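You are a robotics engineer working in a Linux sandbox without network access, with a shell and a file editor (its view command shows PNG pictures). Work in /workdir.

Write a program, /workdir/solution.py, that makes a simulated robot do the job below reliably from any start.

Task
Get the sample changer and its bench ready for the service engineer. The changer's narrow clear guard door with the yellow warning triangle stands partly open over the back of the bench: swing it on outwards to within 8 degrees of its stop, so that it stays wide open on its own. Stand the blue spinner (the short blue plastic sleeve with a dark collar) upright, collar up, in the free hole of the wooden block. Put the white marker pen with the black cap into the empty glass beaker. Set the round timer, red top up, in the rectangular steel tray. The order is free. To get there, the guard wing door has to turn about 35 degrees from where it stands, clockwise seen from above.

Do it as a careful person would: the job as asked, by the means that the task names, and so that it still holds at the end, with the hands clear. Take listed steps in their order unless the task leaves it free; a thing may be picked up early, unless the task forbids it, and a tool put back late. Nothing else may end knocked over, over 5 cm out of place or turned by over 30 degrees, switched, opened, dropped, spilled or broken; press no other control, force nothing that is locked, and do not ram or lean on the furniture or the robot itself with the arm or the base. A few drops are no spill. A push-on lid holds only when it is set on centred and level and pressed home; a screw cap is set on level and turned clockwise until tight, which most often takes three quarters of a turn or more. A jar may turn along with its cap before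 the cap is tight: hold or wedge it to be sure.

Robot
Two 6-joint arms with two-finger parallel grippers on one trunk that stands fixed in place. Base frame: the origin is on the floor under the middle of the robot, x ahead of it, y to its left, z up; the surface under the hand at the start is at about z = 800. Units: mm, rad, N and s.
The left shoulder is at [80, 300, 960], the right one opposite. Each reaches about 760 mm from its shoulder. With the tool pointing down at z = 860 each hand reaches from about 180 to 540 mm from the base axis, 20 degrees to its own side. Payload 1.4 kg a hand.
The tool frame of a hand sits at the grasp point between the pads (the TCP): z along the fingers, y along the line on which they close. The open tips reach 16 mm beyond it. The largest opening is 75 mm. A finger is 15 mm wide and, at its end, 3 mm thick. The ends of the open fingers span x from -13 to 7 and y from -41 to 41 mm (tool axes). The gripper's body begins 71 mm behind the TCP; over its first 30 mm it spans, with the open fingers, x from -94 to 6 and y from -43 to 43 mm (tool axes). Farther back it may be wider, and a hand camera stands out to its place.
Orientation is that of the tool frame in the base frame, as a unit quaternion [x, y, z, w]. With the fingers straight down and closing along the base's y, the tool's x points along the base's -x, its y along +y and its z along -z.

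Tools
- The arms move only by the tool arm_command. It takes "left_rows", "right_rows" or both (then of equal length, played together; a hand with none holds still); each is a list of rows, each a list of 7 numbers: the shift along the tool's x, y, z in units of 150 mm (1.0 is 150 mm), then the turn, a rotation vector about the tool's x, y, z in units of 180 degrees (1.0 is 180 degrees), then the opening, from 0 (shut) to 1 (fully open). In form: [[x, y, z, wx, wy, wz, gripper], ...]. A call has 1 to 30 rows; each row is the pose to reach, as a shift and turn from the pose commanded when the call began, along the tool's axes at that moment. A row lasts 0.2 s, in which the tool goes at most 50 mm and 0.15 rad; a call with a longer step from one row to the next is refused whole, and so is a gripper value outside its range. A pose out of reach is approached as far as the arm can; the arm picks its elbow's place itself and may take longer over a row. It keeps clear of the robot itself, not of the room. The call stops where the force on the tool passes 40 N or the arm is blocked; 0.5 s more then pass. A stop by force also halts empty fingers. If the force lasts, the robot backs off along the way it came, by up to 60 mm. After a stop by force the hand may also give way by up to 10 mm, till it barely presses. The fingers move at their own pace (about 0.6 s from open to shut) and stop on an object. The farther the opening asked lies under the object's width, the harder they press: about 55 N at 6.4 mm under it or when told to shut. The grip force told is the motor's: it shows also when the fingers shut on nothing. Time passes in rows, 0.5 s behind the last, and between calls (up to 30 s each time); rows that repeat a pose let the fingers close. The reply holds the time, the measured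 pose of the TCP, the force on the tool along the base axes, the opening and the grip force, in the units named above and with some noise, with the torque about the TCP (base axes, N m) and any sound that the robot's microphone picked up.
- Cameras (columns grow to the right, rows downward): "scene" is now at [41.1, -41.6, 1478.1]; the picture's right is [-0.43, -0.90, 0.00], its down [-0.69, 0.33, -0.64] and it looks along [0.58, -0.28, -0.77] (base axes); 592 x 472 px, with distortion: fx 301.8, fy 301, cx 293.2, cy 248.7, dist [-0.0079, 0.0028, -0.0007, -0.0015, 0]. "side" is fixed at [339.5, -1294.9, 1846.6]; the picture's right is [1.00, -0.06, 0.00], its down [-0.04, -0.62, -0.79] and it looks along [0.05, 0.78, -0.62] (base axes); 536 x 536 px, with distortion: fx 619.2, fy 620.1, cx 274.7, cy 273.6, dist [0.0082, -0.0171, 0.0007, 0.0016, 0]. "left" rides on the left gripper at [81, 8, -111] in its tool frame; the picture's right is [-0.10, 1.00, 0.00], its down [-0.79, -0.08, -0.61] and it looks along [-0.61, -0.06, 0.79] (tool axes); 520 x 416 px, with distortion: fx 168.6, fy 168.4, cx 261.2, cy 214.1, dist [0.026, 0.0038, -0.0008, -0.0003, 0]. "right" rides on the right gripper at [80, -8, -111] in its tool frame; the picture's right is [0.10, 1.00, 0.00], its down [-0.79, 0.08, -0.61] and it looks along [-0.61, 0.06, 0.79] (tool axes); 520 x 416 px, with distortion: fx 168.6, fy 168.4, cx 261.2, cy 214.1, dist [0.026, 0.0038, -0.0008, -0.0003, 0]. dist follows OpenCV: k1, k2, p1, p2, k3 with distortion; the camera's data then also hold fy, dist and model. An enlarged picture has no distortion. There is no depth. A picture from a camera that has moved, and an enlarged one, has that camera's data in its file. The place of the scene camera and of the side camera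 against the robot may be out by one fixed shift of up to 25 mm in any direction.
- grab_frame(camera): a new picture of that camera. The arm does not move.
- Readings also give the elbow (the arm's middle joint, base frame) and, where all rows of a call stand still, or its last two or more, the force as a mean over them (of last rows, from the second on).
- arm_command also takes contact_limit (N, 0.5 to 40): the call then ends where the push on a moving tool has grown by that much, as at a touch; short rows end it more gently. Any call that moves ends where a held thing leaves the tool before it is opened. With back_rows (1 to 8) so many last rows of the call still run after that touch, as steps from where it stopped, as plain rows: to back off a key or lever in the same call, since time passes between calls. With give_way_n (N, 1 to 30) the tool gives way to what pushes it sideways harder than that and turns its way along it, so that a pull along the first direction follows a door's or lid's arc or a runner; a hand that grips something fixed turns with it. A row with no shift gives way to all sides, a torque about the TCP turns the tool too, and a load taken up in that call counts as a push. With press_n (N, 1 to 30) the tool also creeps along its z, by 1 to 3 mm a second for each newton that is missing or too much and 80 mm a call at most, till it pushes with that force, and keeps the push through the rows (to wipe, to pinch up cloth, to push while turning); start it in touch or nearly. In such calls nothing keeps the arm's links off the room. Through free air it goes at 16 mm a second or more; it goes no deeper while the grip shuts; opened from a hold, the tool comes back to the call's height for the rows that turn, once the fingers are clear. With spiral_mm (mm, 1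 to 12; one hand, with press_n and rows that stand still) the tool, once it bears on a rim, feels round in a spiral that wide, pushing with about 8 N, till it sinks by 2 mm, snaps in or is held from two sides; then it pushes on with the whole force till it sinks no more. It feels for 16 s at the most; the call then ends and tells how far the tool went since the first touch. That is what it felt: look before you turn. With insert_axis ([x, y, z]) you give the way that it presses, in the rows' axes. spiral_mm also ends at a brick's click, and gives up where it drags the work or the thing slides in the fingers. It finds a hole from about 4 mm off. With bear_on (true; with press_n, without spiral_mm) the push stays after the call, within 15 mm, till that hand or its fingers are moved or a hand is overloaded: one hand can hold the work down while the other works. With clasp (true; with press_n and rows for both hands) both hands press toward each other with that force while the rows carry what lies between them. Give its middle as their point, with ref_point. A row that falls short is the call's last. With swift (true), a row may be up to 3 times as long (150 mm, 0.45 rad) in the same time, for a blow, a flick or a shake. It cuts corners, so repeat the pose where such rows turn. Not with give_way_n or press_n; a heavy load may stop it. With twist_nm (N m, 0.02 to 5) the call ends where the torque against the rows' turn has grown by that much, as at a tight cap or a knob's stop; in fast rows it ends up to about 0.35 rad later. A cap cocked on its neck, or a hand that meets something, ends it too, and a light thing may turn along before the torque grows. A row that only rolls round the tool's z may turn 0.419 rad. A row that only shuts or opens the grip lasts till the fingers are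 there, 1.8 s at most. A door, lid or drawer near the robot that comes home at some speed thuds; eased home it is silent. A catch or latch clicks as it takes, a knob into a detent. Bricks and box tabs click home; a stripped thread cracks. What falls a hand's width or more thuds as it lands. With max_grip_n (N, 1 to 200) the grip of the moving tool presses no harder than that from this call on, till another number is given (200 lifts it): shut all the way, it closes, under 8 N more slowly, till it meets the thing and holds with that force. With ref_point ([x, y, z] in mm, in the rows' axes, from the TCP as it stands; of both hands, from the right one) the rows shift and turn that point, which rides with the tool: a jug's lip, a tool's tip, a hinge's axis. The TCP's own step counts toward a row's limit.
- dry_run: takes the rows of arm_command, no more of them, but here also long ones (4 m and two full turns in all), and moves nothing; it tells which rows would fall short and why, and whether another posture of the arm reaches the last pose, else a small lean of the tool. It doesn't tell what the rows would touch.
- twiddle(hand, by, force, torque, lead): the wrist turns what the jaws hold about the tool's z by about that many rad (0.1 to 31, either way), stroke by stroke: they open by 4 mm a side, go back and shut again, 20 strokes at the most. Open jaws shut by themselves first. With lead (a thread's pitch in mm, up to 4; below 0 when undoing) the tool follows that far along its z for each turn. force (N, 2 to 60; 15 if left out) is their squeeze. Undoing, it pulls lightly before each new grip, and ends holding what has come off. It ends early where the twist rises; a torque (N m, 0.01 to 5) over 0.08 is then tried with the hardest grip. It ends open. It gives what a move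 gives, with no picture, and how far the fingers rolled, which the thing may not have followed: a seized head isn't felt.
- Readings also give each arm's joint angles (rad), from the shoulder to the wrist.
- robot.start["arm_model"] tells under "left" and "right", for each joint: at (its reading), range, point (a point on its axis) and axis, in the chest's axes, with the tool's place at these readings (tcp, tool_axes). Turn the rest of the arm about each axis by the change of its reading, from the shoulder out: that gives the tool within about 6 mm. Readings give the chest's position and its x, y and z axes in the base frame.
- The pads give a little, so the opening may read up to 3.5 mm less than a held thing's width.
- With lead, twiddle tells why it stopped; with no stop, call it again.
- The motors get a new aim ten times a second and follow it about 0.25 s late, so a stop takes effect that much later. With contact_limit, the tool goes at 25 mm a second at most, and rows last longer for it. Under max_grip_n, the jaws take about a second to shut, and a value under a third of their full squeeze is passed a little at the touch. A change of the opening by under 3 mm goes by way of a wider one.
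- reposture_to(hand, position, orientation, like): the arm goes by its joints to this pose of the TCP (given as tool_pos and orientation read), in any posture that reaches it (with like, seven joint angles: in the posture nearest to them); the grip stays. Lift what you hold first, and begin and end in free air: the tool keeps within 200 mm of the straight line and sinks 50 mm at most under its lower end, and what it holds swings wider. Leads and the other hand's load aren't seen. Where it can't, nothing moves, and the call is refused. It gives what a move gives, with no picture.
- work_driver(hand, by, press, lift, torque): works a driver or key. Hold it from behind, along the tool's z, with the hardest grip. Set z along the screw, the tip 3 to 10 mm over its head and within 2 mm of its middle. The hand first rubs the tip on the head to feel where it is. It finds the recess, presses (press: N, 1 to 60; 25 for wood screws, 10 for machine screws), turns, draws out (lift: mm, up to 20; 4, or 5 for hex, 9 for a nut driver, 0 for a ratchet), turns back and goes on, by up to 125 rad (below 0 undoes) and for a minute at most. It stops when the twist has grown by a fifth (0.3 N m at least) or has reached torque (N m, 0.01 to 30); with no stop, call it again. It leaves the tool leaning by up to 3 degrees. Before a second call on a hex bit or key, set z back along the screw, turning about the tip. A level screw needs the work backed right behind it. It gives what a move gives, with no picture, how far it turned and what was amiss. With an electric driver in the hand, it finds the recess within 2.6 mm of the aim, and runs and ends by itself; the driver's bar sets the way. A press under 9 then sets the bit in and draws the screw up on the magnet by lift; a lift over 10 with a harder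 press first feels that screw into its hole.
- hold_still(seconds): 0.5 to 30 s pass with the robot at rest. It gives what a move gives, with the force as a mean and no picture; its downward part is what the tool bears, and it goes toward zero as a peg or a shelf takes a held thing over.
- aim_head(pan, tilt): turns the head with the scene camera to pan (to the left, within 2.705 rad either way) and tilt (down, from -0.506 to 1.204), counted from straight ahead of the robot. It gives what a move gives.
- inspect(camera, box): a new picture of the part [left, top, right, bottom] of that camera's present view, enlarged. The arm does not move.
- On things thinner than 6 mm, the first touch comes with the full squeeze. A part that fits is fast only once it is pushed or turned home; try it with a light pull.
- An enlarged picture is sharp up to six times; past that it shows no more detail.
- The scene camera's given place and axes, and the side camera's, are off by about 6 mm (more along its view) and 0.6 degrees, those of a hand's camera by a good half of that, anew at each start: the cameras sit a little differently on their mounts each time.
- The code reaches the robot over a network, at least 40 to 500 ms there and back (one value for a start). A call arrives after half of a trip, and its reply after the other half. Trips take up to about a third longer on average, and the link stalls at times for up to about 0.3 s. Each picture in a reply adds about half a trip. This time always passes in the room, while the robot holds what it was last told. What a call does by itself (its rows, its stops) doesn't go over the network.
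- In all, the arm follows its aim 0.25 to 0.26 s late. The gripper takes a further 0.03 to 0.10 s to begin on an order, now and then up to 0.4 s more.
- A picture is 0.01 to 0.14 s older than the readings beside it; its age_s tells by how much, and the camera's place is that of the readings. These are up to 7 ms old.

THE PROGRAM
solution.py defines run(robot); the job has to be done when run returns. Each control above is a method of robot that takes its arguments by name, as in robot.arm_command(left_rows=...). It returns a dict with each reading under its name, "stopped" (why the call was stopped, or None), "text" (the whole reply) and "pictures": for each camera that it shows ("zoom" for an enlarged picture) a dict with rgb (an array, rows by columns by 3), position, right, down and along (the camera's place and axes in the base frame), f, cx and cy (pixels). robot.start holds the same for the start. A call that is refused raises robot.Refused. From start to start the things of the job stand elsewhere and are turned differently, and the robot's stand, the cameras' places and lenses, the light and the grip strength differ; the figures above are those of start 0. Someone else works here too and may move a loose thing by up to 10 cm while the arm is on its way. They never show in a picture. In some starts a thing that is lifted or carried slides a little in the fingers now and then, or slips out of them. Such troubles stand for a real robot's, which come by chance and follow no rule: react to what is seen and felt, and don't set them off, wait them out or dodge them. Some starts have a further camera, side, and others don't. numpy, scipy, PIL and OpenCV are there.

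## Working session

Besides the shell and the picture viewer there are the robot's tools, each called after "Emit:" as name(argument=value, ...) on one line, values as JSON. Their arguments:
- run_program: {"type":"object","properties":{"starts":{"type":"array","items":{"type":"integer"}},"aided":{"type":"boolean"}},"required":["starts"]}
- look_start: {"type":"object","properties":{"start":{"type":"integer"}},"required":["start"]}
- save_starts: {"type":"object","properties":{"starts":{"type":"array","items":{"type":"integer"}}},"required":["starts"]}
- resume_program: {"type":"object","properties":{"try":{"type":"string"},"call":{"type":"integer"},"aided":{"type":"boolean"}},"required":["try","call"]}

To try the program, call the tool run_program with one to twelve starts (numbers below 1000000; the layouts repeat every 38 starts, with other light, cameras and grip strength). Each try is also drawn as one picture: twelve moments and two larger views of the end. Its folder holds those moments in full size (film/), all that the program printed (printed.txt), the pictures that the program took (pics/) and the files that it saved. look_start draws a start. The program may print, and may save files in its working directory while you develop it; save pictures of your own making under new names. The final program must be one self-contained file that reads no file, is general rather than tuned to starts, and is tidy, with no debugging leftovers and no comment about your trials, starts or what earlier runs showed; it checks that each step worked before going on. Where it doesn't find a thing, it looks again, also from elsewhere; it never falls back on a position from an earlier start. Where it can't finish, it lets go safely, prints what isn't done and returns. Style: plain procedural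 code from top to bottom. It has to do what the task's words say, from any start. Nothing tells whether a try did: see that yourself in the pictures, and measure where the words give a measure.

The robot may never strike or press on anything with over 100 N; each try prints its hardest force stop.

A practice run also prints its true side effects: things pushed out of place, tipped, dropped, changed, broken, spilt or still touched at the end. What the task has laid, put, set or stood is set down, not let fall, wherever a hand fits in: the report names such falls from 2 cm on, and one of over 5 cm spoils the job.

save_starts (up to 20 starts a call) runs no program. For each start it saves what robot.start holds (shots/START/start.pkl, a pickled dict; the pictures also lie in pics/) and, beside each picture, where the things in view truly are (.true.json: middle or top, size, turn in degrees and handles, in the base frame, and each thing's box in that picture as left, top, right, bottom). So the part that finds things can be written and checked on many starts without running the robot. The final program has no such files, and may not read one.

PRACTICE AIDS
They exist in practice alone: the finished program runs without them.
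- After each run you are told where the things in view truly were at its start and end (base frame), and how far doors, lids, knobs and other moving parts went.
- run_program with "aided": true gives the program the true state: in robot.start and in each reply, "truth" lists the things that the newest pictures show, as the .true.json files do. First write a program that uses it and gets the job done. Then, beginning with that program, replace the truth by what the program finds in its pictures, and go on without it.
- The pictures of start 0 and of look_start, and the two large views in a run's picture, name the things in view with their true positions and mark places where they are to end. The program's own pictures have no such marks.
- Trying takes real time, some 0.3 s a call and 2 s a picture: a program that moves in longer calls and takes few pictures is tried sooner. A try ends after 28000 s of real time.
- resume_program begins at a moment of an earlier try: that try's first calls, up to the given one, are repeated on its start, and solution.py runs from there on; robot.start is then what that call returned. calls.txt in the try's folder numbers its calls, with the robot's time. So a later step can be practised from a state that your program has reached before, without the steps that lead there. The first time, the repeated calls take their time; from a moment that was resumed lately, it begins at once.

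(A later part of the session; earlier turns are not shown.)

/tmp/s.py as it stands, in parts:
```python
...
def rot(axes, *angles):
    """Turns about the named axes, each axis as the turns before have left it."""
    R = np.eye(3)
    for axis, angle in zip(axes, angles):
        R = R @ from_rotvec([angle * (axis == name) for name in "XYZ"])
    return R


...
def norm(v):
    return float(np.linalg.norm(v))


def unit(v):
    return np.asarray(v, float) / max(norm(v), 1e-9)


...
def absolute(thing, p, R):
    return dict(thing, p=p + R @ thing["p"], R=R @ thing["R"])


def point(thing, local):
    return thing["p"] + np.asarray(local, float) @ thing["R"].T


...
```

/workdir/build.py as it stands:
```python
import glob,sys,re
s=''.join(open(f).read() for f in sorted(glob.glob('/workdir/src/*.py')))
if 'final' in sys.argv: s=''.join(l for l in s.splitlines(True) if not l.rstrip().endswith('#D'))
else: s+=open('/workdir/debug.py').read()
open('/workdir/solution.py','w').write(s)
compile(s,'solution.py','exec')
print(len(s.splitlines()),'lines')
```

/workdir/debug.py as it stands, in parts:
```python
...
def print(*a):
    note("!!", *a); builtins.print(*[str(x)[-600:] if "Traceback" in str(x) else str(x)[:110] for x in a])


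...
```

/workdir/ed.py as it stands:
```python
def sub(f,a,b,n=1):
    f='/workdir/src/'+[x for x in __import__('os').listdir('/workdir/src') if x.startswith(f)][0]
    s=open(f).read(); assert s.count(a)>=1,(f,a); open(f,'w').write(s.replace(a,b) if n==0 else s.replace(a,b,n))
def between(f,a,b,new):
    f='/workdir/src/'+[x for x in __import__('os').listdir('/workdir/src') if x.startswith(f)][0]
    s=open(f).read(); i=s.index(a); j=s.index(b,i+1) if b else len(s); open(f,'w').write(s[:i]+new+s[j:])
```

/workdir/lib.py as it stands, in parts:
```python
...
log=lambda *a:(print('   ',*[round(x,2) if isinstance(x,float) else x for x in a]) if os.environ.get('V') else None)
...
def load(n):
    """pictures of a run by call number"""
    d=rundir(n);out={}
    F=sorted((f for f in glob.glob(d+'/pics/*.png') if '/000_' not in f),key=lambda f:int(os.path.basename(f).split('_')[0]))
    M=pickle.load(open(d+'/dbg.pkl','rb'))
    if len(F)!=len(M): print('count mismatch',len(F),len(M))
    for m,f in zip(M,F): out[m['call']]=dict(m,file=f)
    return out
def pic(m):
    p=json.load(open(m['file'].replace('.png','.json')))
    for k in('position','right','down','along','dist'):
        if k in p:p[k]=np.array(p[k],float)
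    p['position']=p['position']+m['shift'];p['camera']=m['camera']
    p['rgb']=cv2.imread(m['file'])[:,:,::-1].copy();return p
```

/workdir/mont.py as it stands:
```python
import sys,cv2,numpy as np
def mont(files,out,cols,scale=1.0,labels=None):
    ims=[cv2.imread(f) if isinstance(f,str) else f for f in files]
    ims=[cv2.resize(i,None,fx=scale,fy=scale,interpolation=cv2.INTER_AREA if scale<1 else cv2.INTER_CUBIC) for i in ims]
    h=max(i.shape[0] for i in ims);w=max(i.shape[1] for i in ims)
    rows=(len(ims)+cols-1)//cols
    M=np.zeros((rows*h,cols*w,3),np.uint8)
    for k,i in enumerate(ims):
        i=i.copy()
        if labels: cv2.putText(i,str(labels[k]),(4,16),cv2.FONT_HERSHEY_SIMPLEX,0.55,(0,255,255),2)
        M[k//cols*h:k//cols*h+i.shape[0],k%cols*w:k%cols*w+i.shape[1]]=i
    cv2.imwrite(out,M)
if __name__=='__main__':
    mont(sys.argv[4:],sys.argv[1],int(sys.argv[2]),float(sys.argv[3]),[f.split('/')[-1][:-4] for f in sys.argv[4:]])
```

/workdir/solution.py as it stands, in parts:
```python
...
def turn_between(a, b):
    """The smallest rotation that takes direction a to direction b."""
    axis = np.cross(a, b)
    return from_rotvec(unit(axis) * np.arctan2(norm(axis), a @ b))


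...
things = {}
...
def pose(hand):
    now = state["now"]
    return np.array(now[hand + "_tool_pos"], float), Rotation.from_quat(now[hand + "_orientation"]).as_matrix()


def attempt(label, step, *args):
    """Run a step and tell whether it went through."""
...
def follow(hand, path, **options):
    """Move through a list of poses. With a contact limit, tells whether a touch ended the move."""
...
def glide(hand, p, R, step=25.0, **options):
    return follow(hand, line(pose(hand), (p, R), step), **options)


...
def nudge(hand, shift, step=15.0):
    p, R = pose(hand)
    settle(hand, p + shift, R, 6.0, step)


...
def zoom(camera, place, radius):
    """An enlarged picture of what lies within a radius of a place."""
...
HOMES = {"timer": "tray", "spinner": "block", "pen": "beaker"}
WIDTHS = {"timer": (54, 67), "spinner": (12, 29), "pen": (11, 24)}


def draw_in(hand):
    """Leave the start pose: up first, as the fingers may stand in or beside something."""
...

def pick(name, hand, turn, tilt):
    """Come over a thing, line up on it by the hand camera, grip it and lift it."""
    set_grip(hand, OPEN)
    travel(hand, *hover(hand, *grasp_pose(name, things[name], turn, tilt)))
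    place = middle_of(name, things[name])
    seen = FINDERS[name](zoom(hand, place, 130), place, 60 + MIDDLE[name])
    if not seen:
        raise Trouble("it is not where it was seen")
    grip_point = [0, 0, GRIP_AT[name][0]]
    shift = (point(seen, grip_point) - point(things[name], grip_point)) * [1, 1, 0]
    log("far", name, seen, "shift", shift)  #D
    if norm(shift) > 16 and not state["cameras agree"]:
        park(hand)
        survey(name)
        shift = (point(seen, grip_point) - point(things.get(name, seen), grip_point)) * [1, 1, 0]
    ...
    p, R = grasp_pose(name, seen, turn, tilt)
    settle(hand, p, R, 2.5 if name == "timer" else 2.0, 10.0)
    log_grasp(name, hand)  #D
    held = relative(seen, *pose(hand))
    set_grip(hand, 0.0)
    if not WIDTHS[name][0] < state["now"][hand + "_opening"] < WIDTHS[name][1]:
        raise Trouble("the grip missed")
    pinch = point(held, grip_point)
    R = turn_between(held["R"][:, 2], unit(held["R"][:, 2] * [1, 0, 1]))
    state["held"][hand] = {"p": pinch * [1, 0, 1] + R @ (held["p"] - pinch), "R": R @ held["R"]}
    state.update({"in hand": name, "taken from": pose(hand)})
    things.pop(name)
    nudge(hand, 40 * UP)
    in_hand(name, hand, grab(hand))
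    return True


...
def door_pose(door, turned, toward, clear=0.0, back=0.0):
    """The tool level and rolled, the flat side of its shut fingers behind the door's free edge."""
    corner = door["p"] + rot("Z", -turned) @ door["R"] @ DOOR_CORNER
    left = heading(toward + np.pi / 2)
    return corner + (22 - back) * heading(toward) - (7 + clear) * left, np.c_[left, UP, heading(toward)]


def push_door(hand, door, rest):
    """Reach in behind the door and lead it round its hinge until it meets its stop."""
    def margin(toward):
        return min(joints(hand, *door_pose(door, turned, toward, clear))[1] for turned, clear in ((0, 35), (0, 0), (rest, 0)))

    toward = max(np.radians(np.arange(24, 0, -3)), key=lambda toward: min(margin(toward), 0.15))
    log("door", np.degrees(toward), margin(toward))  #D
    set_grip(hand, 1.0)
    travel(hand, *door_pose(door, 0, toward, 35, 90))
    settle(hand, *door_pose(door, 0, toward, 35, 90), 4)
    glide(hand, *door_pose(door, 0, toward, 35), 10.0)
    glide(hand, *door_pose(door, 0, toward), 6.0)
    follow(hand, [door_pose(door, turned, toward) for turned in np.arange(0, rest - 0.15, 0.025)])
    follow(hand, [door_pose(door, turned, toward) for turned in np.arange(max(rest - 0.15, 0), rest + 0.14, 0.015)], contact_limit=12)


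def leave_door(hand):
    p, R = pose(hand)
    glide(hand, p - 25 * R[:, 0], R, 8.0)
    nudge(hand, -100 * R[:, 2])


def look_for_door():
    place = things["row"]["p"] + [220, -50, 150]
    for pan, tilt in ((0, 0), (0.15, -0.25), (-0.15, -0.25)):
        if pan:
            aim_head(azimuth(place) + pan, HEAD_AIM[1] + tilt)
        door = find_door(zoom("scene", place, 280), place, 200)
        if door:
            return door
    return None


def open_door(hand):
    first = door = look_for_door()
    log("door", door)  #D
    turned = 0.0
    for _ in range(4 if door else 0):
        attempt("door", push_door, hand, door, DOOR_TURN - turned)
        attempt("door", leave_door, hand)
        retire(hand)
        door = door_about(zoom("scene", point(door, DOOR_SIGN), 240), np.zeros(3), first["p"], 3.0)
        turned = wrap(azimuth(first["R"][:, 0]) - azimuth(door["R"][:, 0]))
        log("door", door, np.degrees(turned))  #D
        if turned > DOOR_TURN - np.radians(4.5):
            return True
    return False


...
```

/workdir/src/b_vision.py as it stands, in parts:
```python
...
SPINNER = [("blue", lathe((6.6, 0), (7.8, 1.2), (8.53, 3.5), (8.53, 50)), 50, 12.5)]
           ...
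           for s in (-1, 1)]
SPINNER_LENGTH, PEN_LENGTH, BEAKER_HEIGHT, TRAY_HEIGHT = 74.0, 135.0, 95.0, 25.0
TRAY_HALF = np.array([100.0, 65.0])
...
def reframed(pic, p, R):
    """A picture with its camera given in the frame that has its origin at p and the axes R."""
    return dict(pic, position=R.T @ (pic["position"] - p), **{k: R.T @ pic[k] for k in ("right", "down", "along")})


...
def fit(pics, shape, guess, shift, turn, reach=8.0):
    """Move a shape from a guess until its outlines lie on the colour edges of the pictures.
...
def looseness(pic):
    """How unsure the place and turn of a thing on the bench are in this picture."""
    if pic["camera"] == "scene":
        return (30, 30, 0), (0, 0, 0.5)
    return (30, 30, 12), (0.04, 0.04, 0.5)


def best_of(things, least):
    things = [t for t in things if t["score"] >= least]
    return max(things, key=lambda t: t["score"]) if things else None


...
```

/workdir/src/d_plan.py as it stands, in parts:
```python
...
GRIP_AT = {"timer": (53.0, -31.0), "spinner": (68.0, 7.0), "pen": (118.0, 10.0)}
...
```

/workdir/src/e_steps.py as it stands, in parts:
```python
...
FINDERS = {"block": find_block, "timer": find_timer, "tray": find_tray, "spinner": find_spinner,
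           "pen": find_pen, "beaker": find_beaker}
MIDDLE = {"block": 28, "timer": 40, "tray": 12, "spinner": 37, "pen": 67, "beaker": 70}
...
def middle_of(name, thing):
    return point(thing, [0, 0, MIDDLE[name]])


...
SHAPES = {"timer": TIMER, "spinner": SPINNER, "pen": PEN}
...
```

View /workdir/v/a.png

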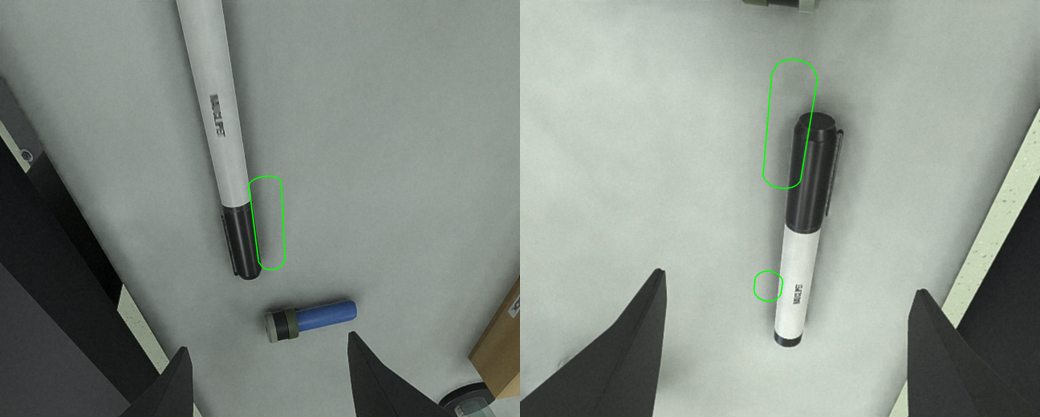

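```bash
cd /workdir && grep -n -E "hole|truth spinner|depth|press|placing" runs/019_start20/log.txt | cut -c1-170 | sed -n 1,62p
```

```text
41:[45 49] placing 1.17 0.00 0 50.37
48:    #52 mv r n1 to [ 344.3 -105.2  785.6] err [ 2.1  1.2 43.2] rot 0.4 F [0.4 0.2 4.3] open 60.8 press 
82:    #85 mv l n1 to [271.  325.3 779.3] err [ 2.9  1.7 39.8] rot 0.4 F [-0.7 -1.5  6. ] open 19.0 press 
132:    #139 mv l n1 to [266.7 384.9 778.7] err [ 3.2  2.7 39.8] rot 0.5 F [-0.2  0.3  5.3] open 19.0 press 
159:[165 194] placing 1.18 37.50 70 49.32
168:    #174 mv l n1 to [403.2 291.  909.8] err [ 3.3  0.8 11.6] rot 0.9 F [ 1.1 -0.9  5.6] open 19.2 press 
169:[174 213] depth 93.12
198:    #203 mv l n1 to [350.1 104.1 781.2] err [ 2.5 -2.7 37.5] rot 0.6 F [-0.6  1.2  6.2] open 23.5 press 
231:[235 289] placing 0.83 7.50 45 55.74
242:[245 301] hole [520.7  58.  859.5] 1.00 gap [ 1.3  2.3 41.6] [-0. -0.]
243:[245 301] truth spinner [ -1.  -2. 130.] 3 115.00 (899.00 974.00)
246:[247 303] hole [520.1  59.2 859. ] 1.00 gap [ 2.8  0.6 33.9] [ 0.1 -0.2]
247:[247 303] truth spinner [ -2.  -4. 122.] 3 115.00 (891.00 966.00)
250:[249 304] hole [519.5  60.4 858.9] 1.00 gap [ 1.6  1.9 22.6] [-0.1  0.1]
251:[249 304] truth spinner [ -1.  -3. 111.] 3 115.00 (879.00 955.00)
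254:[251 306] hole [519.1  61.4 858.7] 1.00 gap [ 1.5  1.3 14.1] [-0.1  0. ]
255:[251 306] truth spinner [ -1.  -2. 102.] 3 115.00 (871.00 946.00)
258:[253 307] hole [519.6  61.5 858.4] 1.00 gap [ 1.3 -0.8  6.7] [-0.5  0.1]
259:[253 307] truth spinner [-3. -2. 95.] 3 114.00 (863.00 938.00)
262:[255 309] hole [519.1  61.4 859. ] 0.65 gap [ 1.5 -1.5  1.1] [-1.   0.3]
263:[255 309] truth spinner [-4. -2. 89.] 2 114.00 (858.00 933.00)
266:[257 310] hole [519.   61.6 859. ] 0.70 gap [-0.1 -0.1  2.6] [-0.7  0.2]
267:[257 310] truth spinner [-2.  0. 91.] 2 114.00 (859.00 934.00)
268:    #258 mv r n1 to [513.2  61.1 851.8] err [ 7.1  5.8 70.3] rot 3.3 F [-1.1 -0.8  4.6] open 23.5 press 
269:[258 316] depth 2.08
272:[260 320] placing 0.81 7.50 45 55.74
285:[272 328] hole [521.7  59.4 859.7] 1.00 gap [ 3.1 -4.5 37.1] [-0.6  0.4]
286:[272 328] truth spinner [ -4.  -3. 126.] 2 115.00 (894.00 969.00)
289:[274 330] hole [522.4  58.7 859.2] 1.00 gap [ 0.9 -2.  38.4] [-0.3  0.1]
290:[274 330] truth spinner [ -2.  -1. 127.] 3 115.00 (895.00 971.00)
293:[276 332] hole [521.8  59.6 858.8] 1.00 gap [-3.1  2.  27. ] [ 0.2 -0.5]
294:[276 332] truth spinner [  2.   3. 115.] 3 115.00 (884.00 959.00)
297:[278 334] hole [522.4  59.4 858.4] 1.00 gap [-1.1  1.  14.8] [ 0.3 -0.5]
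298:[278 334] truth spinner [  1.   1. 103.] 3 115.00 (871.00 947.00)
301:[280 335] hole [522.6  60.  858.5] 1.00 gap [ 0.5 -0.3  9.1] [ 0.2 -0.6]
302:[280 335] truth spinner [ 0.  0. 97.] 3 115.00 (865.00 941.00)
305:[282 336] hole [523.3  59.7 857.8] 1.00 gap [ 0.8 -0.6  5.3] [ 0.3 -0.6]
306:[282 336] truth spinner [ 0. -1. 93.] 3 115.00 (861.00 937.00)
309:[284 338] hole [522.7  60.2 858.4] 0.67 gap [ 0.6 -0.3 -0.2] [ 0.1 -0.4]
310:[284 338] truth spinner [ 1.  0. 88.] 3 115.00 (856.00 931.00)
311:    #285 mv r n1 to [518.9  58.8 848.2] err [ 6.8  3.6 72.6] rot 3.4 F [-1.9 -0.5  5.1] open 23.5 press 
312:[285 344] depth 2.64
315:[287 348] placing 0.80 7.50 45 55.74
324:[295 353] hole [527.6  60.9 859.3] 1.00 gap [ 0.   2.8 42.3] [-0.2 -0. ]
325:[295 353] truth spinner [ -3.  -1. 131.] 3 115.00 (899.00 975.00)
328:[297 354] hole [527.1  62.3 859.2] 1.00 gap [ 1.7  1.1 32.9] [-0.4  0.1]
329:[297 354] truth spinner [ -4.  -3. 121.] 2 115.00 (889.00 965.00)
332:[299 356] hole [526.7  63.3 858.9] 1.00 gap [ 2.   0.9 21.9] [-0.4  0.1]
333:[299 356] truth spinner [ -4.  -3. 110.] 2 115.00 (878.00 954.00)
336:[301 358] hole [526.6  64.2 858.7] 1.00 gap [ 1.9  1.3 14.4] [-0.6  0.1]
337:[301 358] truth spinner [ -3.  -3. 102.] 2 115.00 (871.00 946.00)
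340:[303 359] hole [526.4  64.2 858.7] 1.00 gap [0.4 0.7 9.6] [-0.7  0.1]
341:[303 359] truth spinner [-4. -1. 98.] 2 115.00 (866.00 941.00)
344:[305 361] hole [526.5  64.2 859.1] 0.70 gap [-0.1  0.4  3.6] [-0.8  0.1]
345:[305 361] truth spinner [-5. -1. 92.] 2 115.00 (860.00 935.00)
346:    #306 mv r n1 to [518.4  62.9 852.8] err [ 2.4  2.  56.1] rot 1.7 F [-2.6 -4.1  2.7] open 23.5 press 
347:    #307 mv r n1 to [520.6  65.  858.9] err [-0.1  1.1 20.8] rot 0.5 F [-1.5 -1.9  4.1] open 23.5 press 
348:[307 372] depth 44.55
```

```bash
cd /workdir && cat > t29.py <<'E'
from lib import *
import re
for d in sorted(glob.glob('runs/01[5-9]_*')):
    n=(int(d[5:8]),int(d.split('start')[1]));M=load(n)
    L=open(d+'/log.txt').read().split('\n')
    for i,l in enumerate(L):
        m=re.match(r'\[(\d+) \d+\] plan \(\S+ (\w+) (\w+)',l)
        if not m: continue
        ks=[k for k in M if k>int(m[1]) and M[k]['camera']==m[3]]
        if not ks: continue
        k=ks[0];name=m[2];mm=M[k]
        if name not in mm['things']: continue
        P=pic(mm);t=mm['things'][name];place=middle_of(name,t)
        a=FINDERS[name](P,place,60+MIDDLE[name])
        t0=time.time()
        near=[dict(t,p=t['p']+[x,y,z]) for x in(-16,0,16) for y in(-16,0,16) for z in(-12,0,12)]
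        b=best_of([fit([P],SHAPES[name],g,*looseness(P)) for g in near],0)
        g=[0,0,GRIP_AT[name][0]]
        if a is None or norm(point(a,g)-point(b,g))>5: print(n,k,name,'finder',a and (point(a,g)-point(t,g),round(a['score'],2)),'multi',point(b,g)-point(t,g),round(b['score'],2),'%.1fs'%(time.time()-t0))
E
python3 t29.py
```

```text
Traceback (most recent call last):
  File "/workdir/t29.py", line 4, in <module>
    n=(int(d[5:8]),int(d.split('start')[1]));M=load(n)
                                               ~~~~^^^
  File "/workdir/lib.py", line 20, in load
    M=pickle.load(open(d+'/dbg.pkl','rb'))
                  ~~~~^^^^^^^^^^^^^^^^^^^
FileNotFoundError: [Errno 2] No such file or directory: '/workdir/runs/016_start7/dbg.pkl'
```

```bash
cd /workdir && sed -i "s/runs\/01\[5-9\]_\*/runs\/01[7-9]_*/" t29.py && python3 t29.py; cat > t30.py <<'E'
from lib import *
import re
for d in sorted(glob.glob('runs/01[89]_*')):
    n=(int(d[5:8]),int(d.split('start')[1]));M=load(n)
    L=open(d+'/log.txt').read()
    k=[int(x) for x in re.findall(r'\[(\d+) \d+\] hole',L)][-2]
    m=M[k];P=pic(m);view=reframed(P,*m['pose']);held=m['held'][1]
    pinch=point(held,[0,0,68]);out=[]
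    for a in(0,0.035,-0.035):
        R=rot('Y',a);g={'p':pinch+R@(held['p']-pinch),'R':R@held['R']}
        for _ in range(2): g=fit([view],SPINNER,g,(8,1.5,8),(0.03,0.005,0.03))
        out.append(absolute(g,*m['pose']))
    dd=unit((out[0]['p']-P['position'])*[1,1,0])
    print(n,[('%.1f %.1f lean %.1f s %.2f'%((o['p']-out[0]['p'])@dd,(o['p']-out[0]['p'])[2],57.3*o['R'][:,2]@dd,o['score'])) for o in out])
E
python3 t30.py
```

```text
(18, 2) 68 pen finder (array([-10.6, -19.2,   3.3]), np.float64(0.78)) multi [-11.2 -19.7  -4.8] 0.77 0.3s
(19, 15) 155 pen finder (array([-7.7, -7.8,  2.4]), np.float64(0.81)) multi [-12.9  -5.7 -18.7] 0.52 0.2s
(19, 20) 72 pen finder (array([-1.8,  6.2, -3.9]), np.float64(0.92)) multi [-17.1   4.7   1.1] 0.44 0.3s
(19, 28) 71 pen finder None multi [-16.7  -9.8  -5.5] 0.61 0.2s
(19, 28) 88 pen finder None multi [-10.3   4.   27.3] 0.79 0.2s
(19, 28) 196 pen finder (array([-6.5, -8.7,  1.9]), np.float64(0.91)) multi [-11.9  -8.9   3.8] 0.61 0.2s
(19, 4) 103 spinner finder (array([ 14.5, -15.3,   3.3]), np.float64(0.75)) multi [  6.4 -15.2   4.7] 0.72 0.1s
(19, 4) 139 spinner finder (array([-5.7, -0.6, -3.7]), np.float64(0.82)) multi [-11.2  -0.3  -1.1] 0.82 0.1s
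(18, 0) ['0.0 0.0 lean -0.8 s 0.92', '0.7 -0.5 lean 1.2 s 0.93', '-0.7 0.6 lean -2.7 s 0.93']
(18, 13) ['0.0 0.0 lean -2.4 s 0.93', '0.7 -0.5 lean -0.4 s 0.93', '-0.7 0.6 lean -4.3 s 0.92']
(18, 2) ['0.0 0.0 lean -5.2 s 0.87', '0.6 -0.5 lean -3.2 s 0.87', '-0.4 0.5 lean -7.1 s 0.88']
(18, 31) ['0.0 0.0 lean -0.6 s 0.93', '0.5 -0.4 lean 1.3 s 0.92', '-0.5 0.5 lean -2.5 s 0.90']
(19, 15) ['0.0 0.0 lean -0.1 s 0.87', '0.4 -0.4 lean 1.9 s 0.90', '-0.6 0.5 lean -2.0 s 0.88']
(19, 20) ['0.0 0.0 lean 0.3 s 0.98', '0.1 -0.3 lean 2.3 s 1.00', '-0.4 0.4 lean -1.6 s 0.98']
(19, 25) ['0.0 0.0 lean -0.8 s 0.92', '0.8 -0.6 lean 1.2 s 0.92', '-0.6 0.6 lean -2.6 s 0.90']
(19, 28) ['0.0 0.0 lean 3.8 s 0.95', '0.9 -0.7 lean 5.7 s 0.98', '-0.8 0.7 lean 1.9 s 0.97']
(19, 32) ['0.0 0.0 lean -2.0 s 0.93', '0.9 -0.6 lean -0.1 s 0.93', '-0.8 0.6 lean -3.9 s 0.92']
(19, 34) ['0.0 0.0 lean -1.4 s 0.93', '2.2 -1.8 lean 0.6 s 0.93', '-1.5 1.5 lean -3.1 s 0.93']
(19, 4) ['0.0 0.0 lean -3.7 s 0.98', '0.2 -0.4 lean -1.7 s 1.00', '-0.5 0.4 lean -5.6 s 0.98']
(19, 8) ['0.0 0.0 lean -2.3 s 0.92', '1.4 -1.0 lean -0.4 s 0.88', '-0.6 1.0 lean -4.2 s 0.88']
```

```bash
cd /workdir && python3 - <<'E'
import json,glob
out=[]
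for s in range(38):
    fs=glob.glob(f'shots/{s}/pics/*scene*.true.json')+glob.glob(f'shots/{s}/pics/*side*.true.json')
    for f in fs:
        T=json.load(open(f)); T=T if isinstance(T,list) else T.get('things',T)
        d=[t for t in T if 'door' in t['name']]
        if d:
            out.append((s,{k:v for k,v in d[0].items() if k not in('box','name')}));break
for o in out[:3]: print(o)
print([(s,d.get('yaw'),d.get('size')) for s,d in out])
E
grep -h -E "door .*\} " runs/01[89]*/log.txt | cut -c1-150 | head -30
```

```text
(0, {'centre': [761.0, -158.0, 1194.0], 'handles': [[713.0, -236.0, 1200.0]], 'moves': 'turns', 'axis': [0.0, 0.0, -1.0], 'pivot': [816.0, -50.0, 0.0], 'now': 65.0, 'shut_open': [0.0, 100.0]})
(1, {'centre': [811.0, -108.0, 1194.0], 'handles': [[763.0, -186.0, 1200.0]], 'moves': 'turns', 'axis': [0.0, 0.0, -1.0], 'pivot': [866.0, 0.0, 0.0], 'now': 65.0, 'shut_open': [0.0, 100.0]})
(2, {'centre': [761.0, -8.0, 1194.0], 'handles': [[713.0, -86.0, 1200.0]], 'moves': 'turns', 'axis': [0.0, 0.0, -1.0], 'pivot': [816.0, 100.0, 0.0], 'now': 65.0, 'shut_open': [0.0, 100.0]})
[(0, None, None), (1, None, None), (2, None, None), (3, None, None), (4, None, None), (5, None, None), (6, None, None), (7, None, None), (8, None, None), (9, None, None), (10, None, None), (11, None, None), (12, None, None), (13, None, None), (14, None, None), (15, None, None), (16, None, None), (17, None, None), (18, None, None), (19, None, None), (20, None, None), (21, None, None), (22, None, None), (23, None, None), (24, None, None), (25, None, None), (26, None, None), (27, None, None), (28, None, None), (29, None, None), (30, None, None), (31, None, None), (32, None, None), (33, None, None), (34, None, None), (35, None, None), (36, None, None), (37, None, None)]
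[280 345] door {p [813.9 -44.2   0. ] x [-52.7 -22.4   0. ] z [ 0.   0.  57.3] s 0.80} 35.00
[274 406] door {p [861.7  10.2   0. ] x [-52.3 -23.3   0. ] z [ 0.   0.  57.3] s 0.79} 34.00
[348 458] door {p [811.3 112.5   0. ] x [-52.7 -22.4   0. ] z [ 0.   0.  57.3] s 0.85} 35.00
[200 271] door {p [818.1 102.5   0. ] x [-52.7 -22.4   0. ] z [ 0.   0.  57.3] s 0.87} 35.00
[241 304] door {p [861.9   6.2   0. ] x [-52.3 -23.3   0. ] z [ 0.   0.  57.3] s 0.83} 34.00
[337 428] door {p [820.7 205.4   0. ] x [-49.6 -28.6   0. ] z [ 0.   0.  57.3] s 0.90} 29.00
[351 464] door {p [823.7 206.9   0. ] x [-52.3 -23.3   0. ] z [ 0.   0.  57.3] s 0.88} 35.00
[250 361] door {p [864.1 -43.4   0. ] x [-52.3 -23.3   0. ] z [ 0.   0.  57.3] s 0.78} 34.00
[244 314] door {p [801.4 115.8   0. ] x [-52.7 -22.4   0. ] z [ 0.   0.  57.3] s 0.85} 35.00
[268 381] door {p [867.7 -45.6   0. ] x [-48.6 -30.4   0. ] z [ 0.   0.  57.3] s 0.84} 26.00
[283 415] door {p [867.7 -47.1   0. ] x [-52.7 -22.4   0. ] z [ 0.   0.  57.3] s 0.81} 35.00
[252 320] door {p [805.8  10.9   0. ] x [-52.3 -23.3   0. ] z [ 0.   0.  57.3] s 0.80} 34.00
[300 432] door {p [817.1 192.6   0. ] x [-51.1 -26.    0. ] z [ 0.   0.  57.3] s 0.87} 32.00
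[289 399] door {p [808.3   8.5   0. ] x [-52.7 -22.4   0. ] z [ 0.   0.  57.3] s 0.80} 35.00
```

```bash
cd /workdir && python3 - <<'E'
import json,glob
out=[]
for s in range(38):
    for f in glob.glob(f'shots/{s}/pics/*scene*.true.json')+glob.glob(f'shots/{s}/pics/*side*.true.json'):
        T=json.load(open(f)); T=T if isinstance(T,list) else T.get('things',T)
        d=[t for t in T if 'door' in t['name']]
        if d: out.append(d[0]['now']);break
print(len(out),set(out))
E
cat > e9.py <<'E'
from ed import *
sub('e','''def pick(name, hand, turn, tilt):''','''def find_from_above(name, hand):
    """Find a thing with the hand camera. Where not all of it shows, its shape is tried round its expected place."""
    thing, place = things[name], middle_of(name, things[name])
    pic = zoom(hand, place, 130)
    guesses = [dict(thing, p=thing["p"] + [x, y, z]) for x in (-16, 0, 16) for y in (-16, 0, 16) for z in (-12, 0, 12)]
    return (FINDERS[name](pic, place, 60 + MIDDLE[name])
            or best_of([fit([pic], SHAPES[name], guess, *looseness(pic)) for guess in guesses], 0.58))


def pick(name, hand, turn, tilt):''')
sub('e','''    place = middle_of(name, things[name])
    seen = FINDERS[name](zoom(hand, place, 130), place, 60 + MIDDLE[name])
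''','''    seen = find_from_above(name, hand)
''')
sub('e','''    R = turn_between(held["R"][:, 2], unit(held["R"][:, 2] * [1, 0, 1]))
''','''    R = rot("Y", -SEEMS_FLATTER[name]) @ turn_between(held["R"][:, 2], unit(held["R"][:, 2] * [1, 0, 1]))
''')
sub('e','''"pen": (11, 24)}
''','''"pen": (11, 24)}
# Seen from above, the sleeve seems to lie flatter than it does.
SEEMS_FLATTER = {"timer": 0.0, "spinner": 0.035, "pen": 0.0}
''')
between('e','    glide(hand, *door_pose(door, 0, toward, 35), 10.0)','def look_for_door','''    try:
        glide(hand, *door_pose(door, 0, toward, 35), 10.0)
        glide(hand, *door_pose(door, 0, toward), 6.0)
        near_stop = max(rest - 0.15, 0)
        follow(hand, [door_pose(door, turned, toward) for turned in np.arange(0, near_stop, 0.025)])
        follow(hand, [door_pose(door, turned, toward) for turned in np.arange(near_stop, rest + 0.14, 0.015)],
               contact_limit=12)
    finally:
        p, R = pose(hand)
        glide(hand, p - 25 * R[:, 0], R, 8.0)
        nudge(hand, -100 * R[:, 2])


''')
sub('e','''        attempt("door", leave_door, hand)
''','')
sub('e','until it meets its stop."""','until it meets its stop, then draw back."""')
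E
cat ed.py; python3 e9.py && python3 build.py && grep -n -A22 "def push_door" solution.py | tail -16; grep -n -B2 -A3 "def look_for_door" solution.py; for c in $(grep -oE "\b[A-Z][A-Z_]{2,}\b" solution.py | sort | uniq -c | awk '$1==1{print $2}'); do echo -n "$c "; done
```

```text
38 {65.0}
def sub(f,a,b,n=1):
    f='/workdir/src/'+[x for x in __import__('os').listdir('/workdir/src') if x.startswith(f)][0]
    s=open(f).read(); assert s.count(a)>=1,(f,a); open(f,'w').write(s.replace(a,b) if n==0 else s.replace(a,b,n))
def between(f,a,b,new):
    f='/workdir/src/'+[x for x in __import__('os').listdir('/workdir/src') if x.startswith(f)][0]
    s=open(f).read(); i=s.index(a); j=s.index(b,i+1) if b else len(s); open(f,'w').write(s[:i]+new+s[j:])
1429 lines
1274-    set_grip(hand, 1.0)
1275-    travel(hand, *door_pose(door, 0, toward, 35, 90))
1276-    settle(hand, *door_pose(door, 0, toward, 35, 90), 4)
1277-    try:
1278-        glide(hand, *door_pose(door, 0, toward, 35), 10.0)
1279-        glide(hand, *door_pose(door, 0, toward), 6.0)
1280-        near_stop = max(rest - 0.15, 0)
1281-        follow(hand, [door_pose(door, turned, toward) for turned in np.arange(0, near_stop, 0.025)])
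1282-        follow(hand, [door_pose(door, turned, toward) for turned in np.arange(near_stop, rest + 0.14, 0.015)],
1283-               contact_limit=12)
1284-    finally:
1285-        p, R = pose(hand)
1286-        glide(hand, p - 25 * R[:, 0], R, 8.0)
1287-        nudge(hand, -100 * R[:, 2])
1288-
1289-
1288-
1289-
1290:def look_for_door():
1291-    place = things["row"]["p"] + [220, -50, 150]
1292-    for pan, tilt in ((0, 0), (0.15, -0.25), (-0.15, -0.25)):
1293-        if pan:
BORDER_REPLICATE CC_STAT_AREA INTER_LINEAR MORPH_ELLIPSE MORPH_OPEN PEN_LENGTH TM_CCORR XYZ ZYXZ 
```

```bash
cd /workdir && python3 - <<'E'
from ed import *
sub('b','SPINNER_LENGTH, PEN_LENGTH, BEAKER_HEIGHT, TRAY_HEIGHT = 74.0, 135.0, 95.0, 25.0','SPINNER_LENGTH, BEAKER_HEIGHT, TRAY_HEIGHT = 74.0, 95.0, 25.0')
E
python3 build.py
```

```text
1429 lines
```

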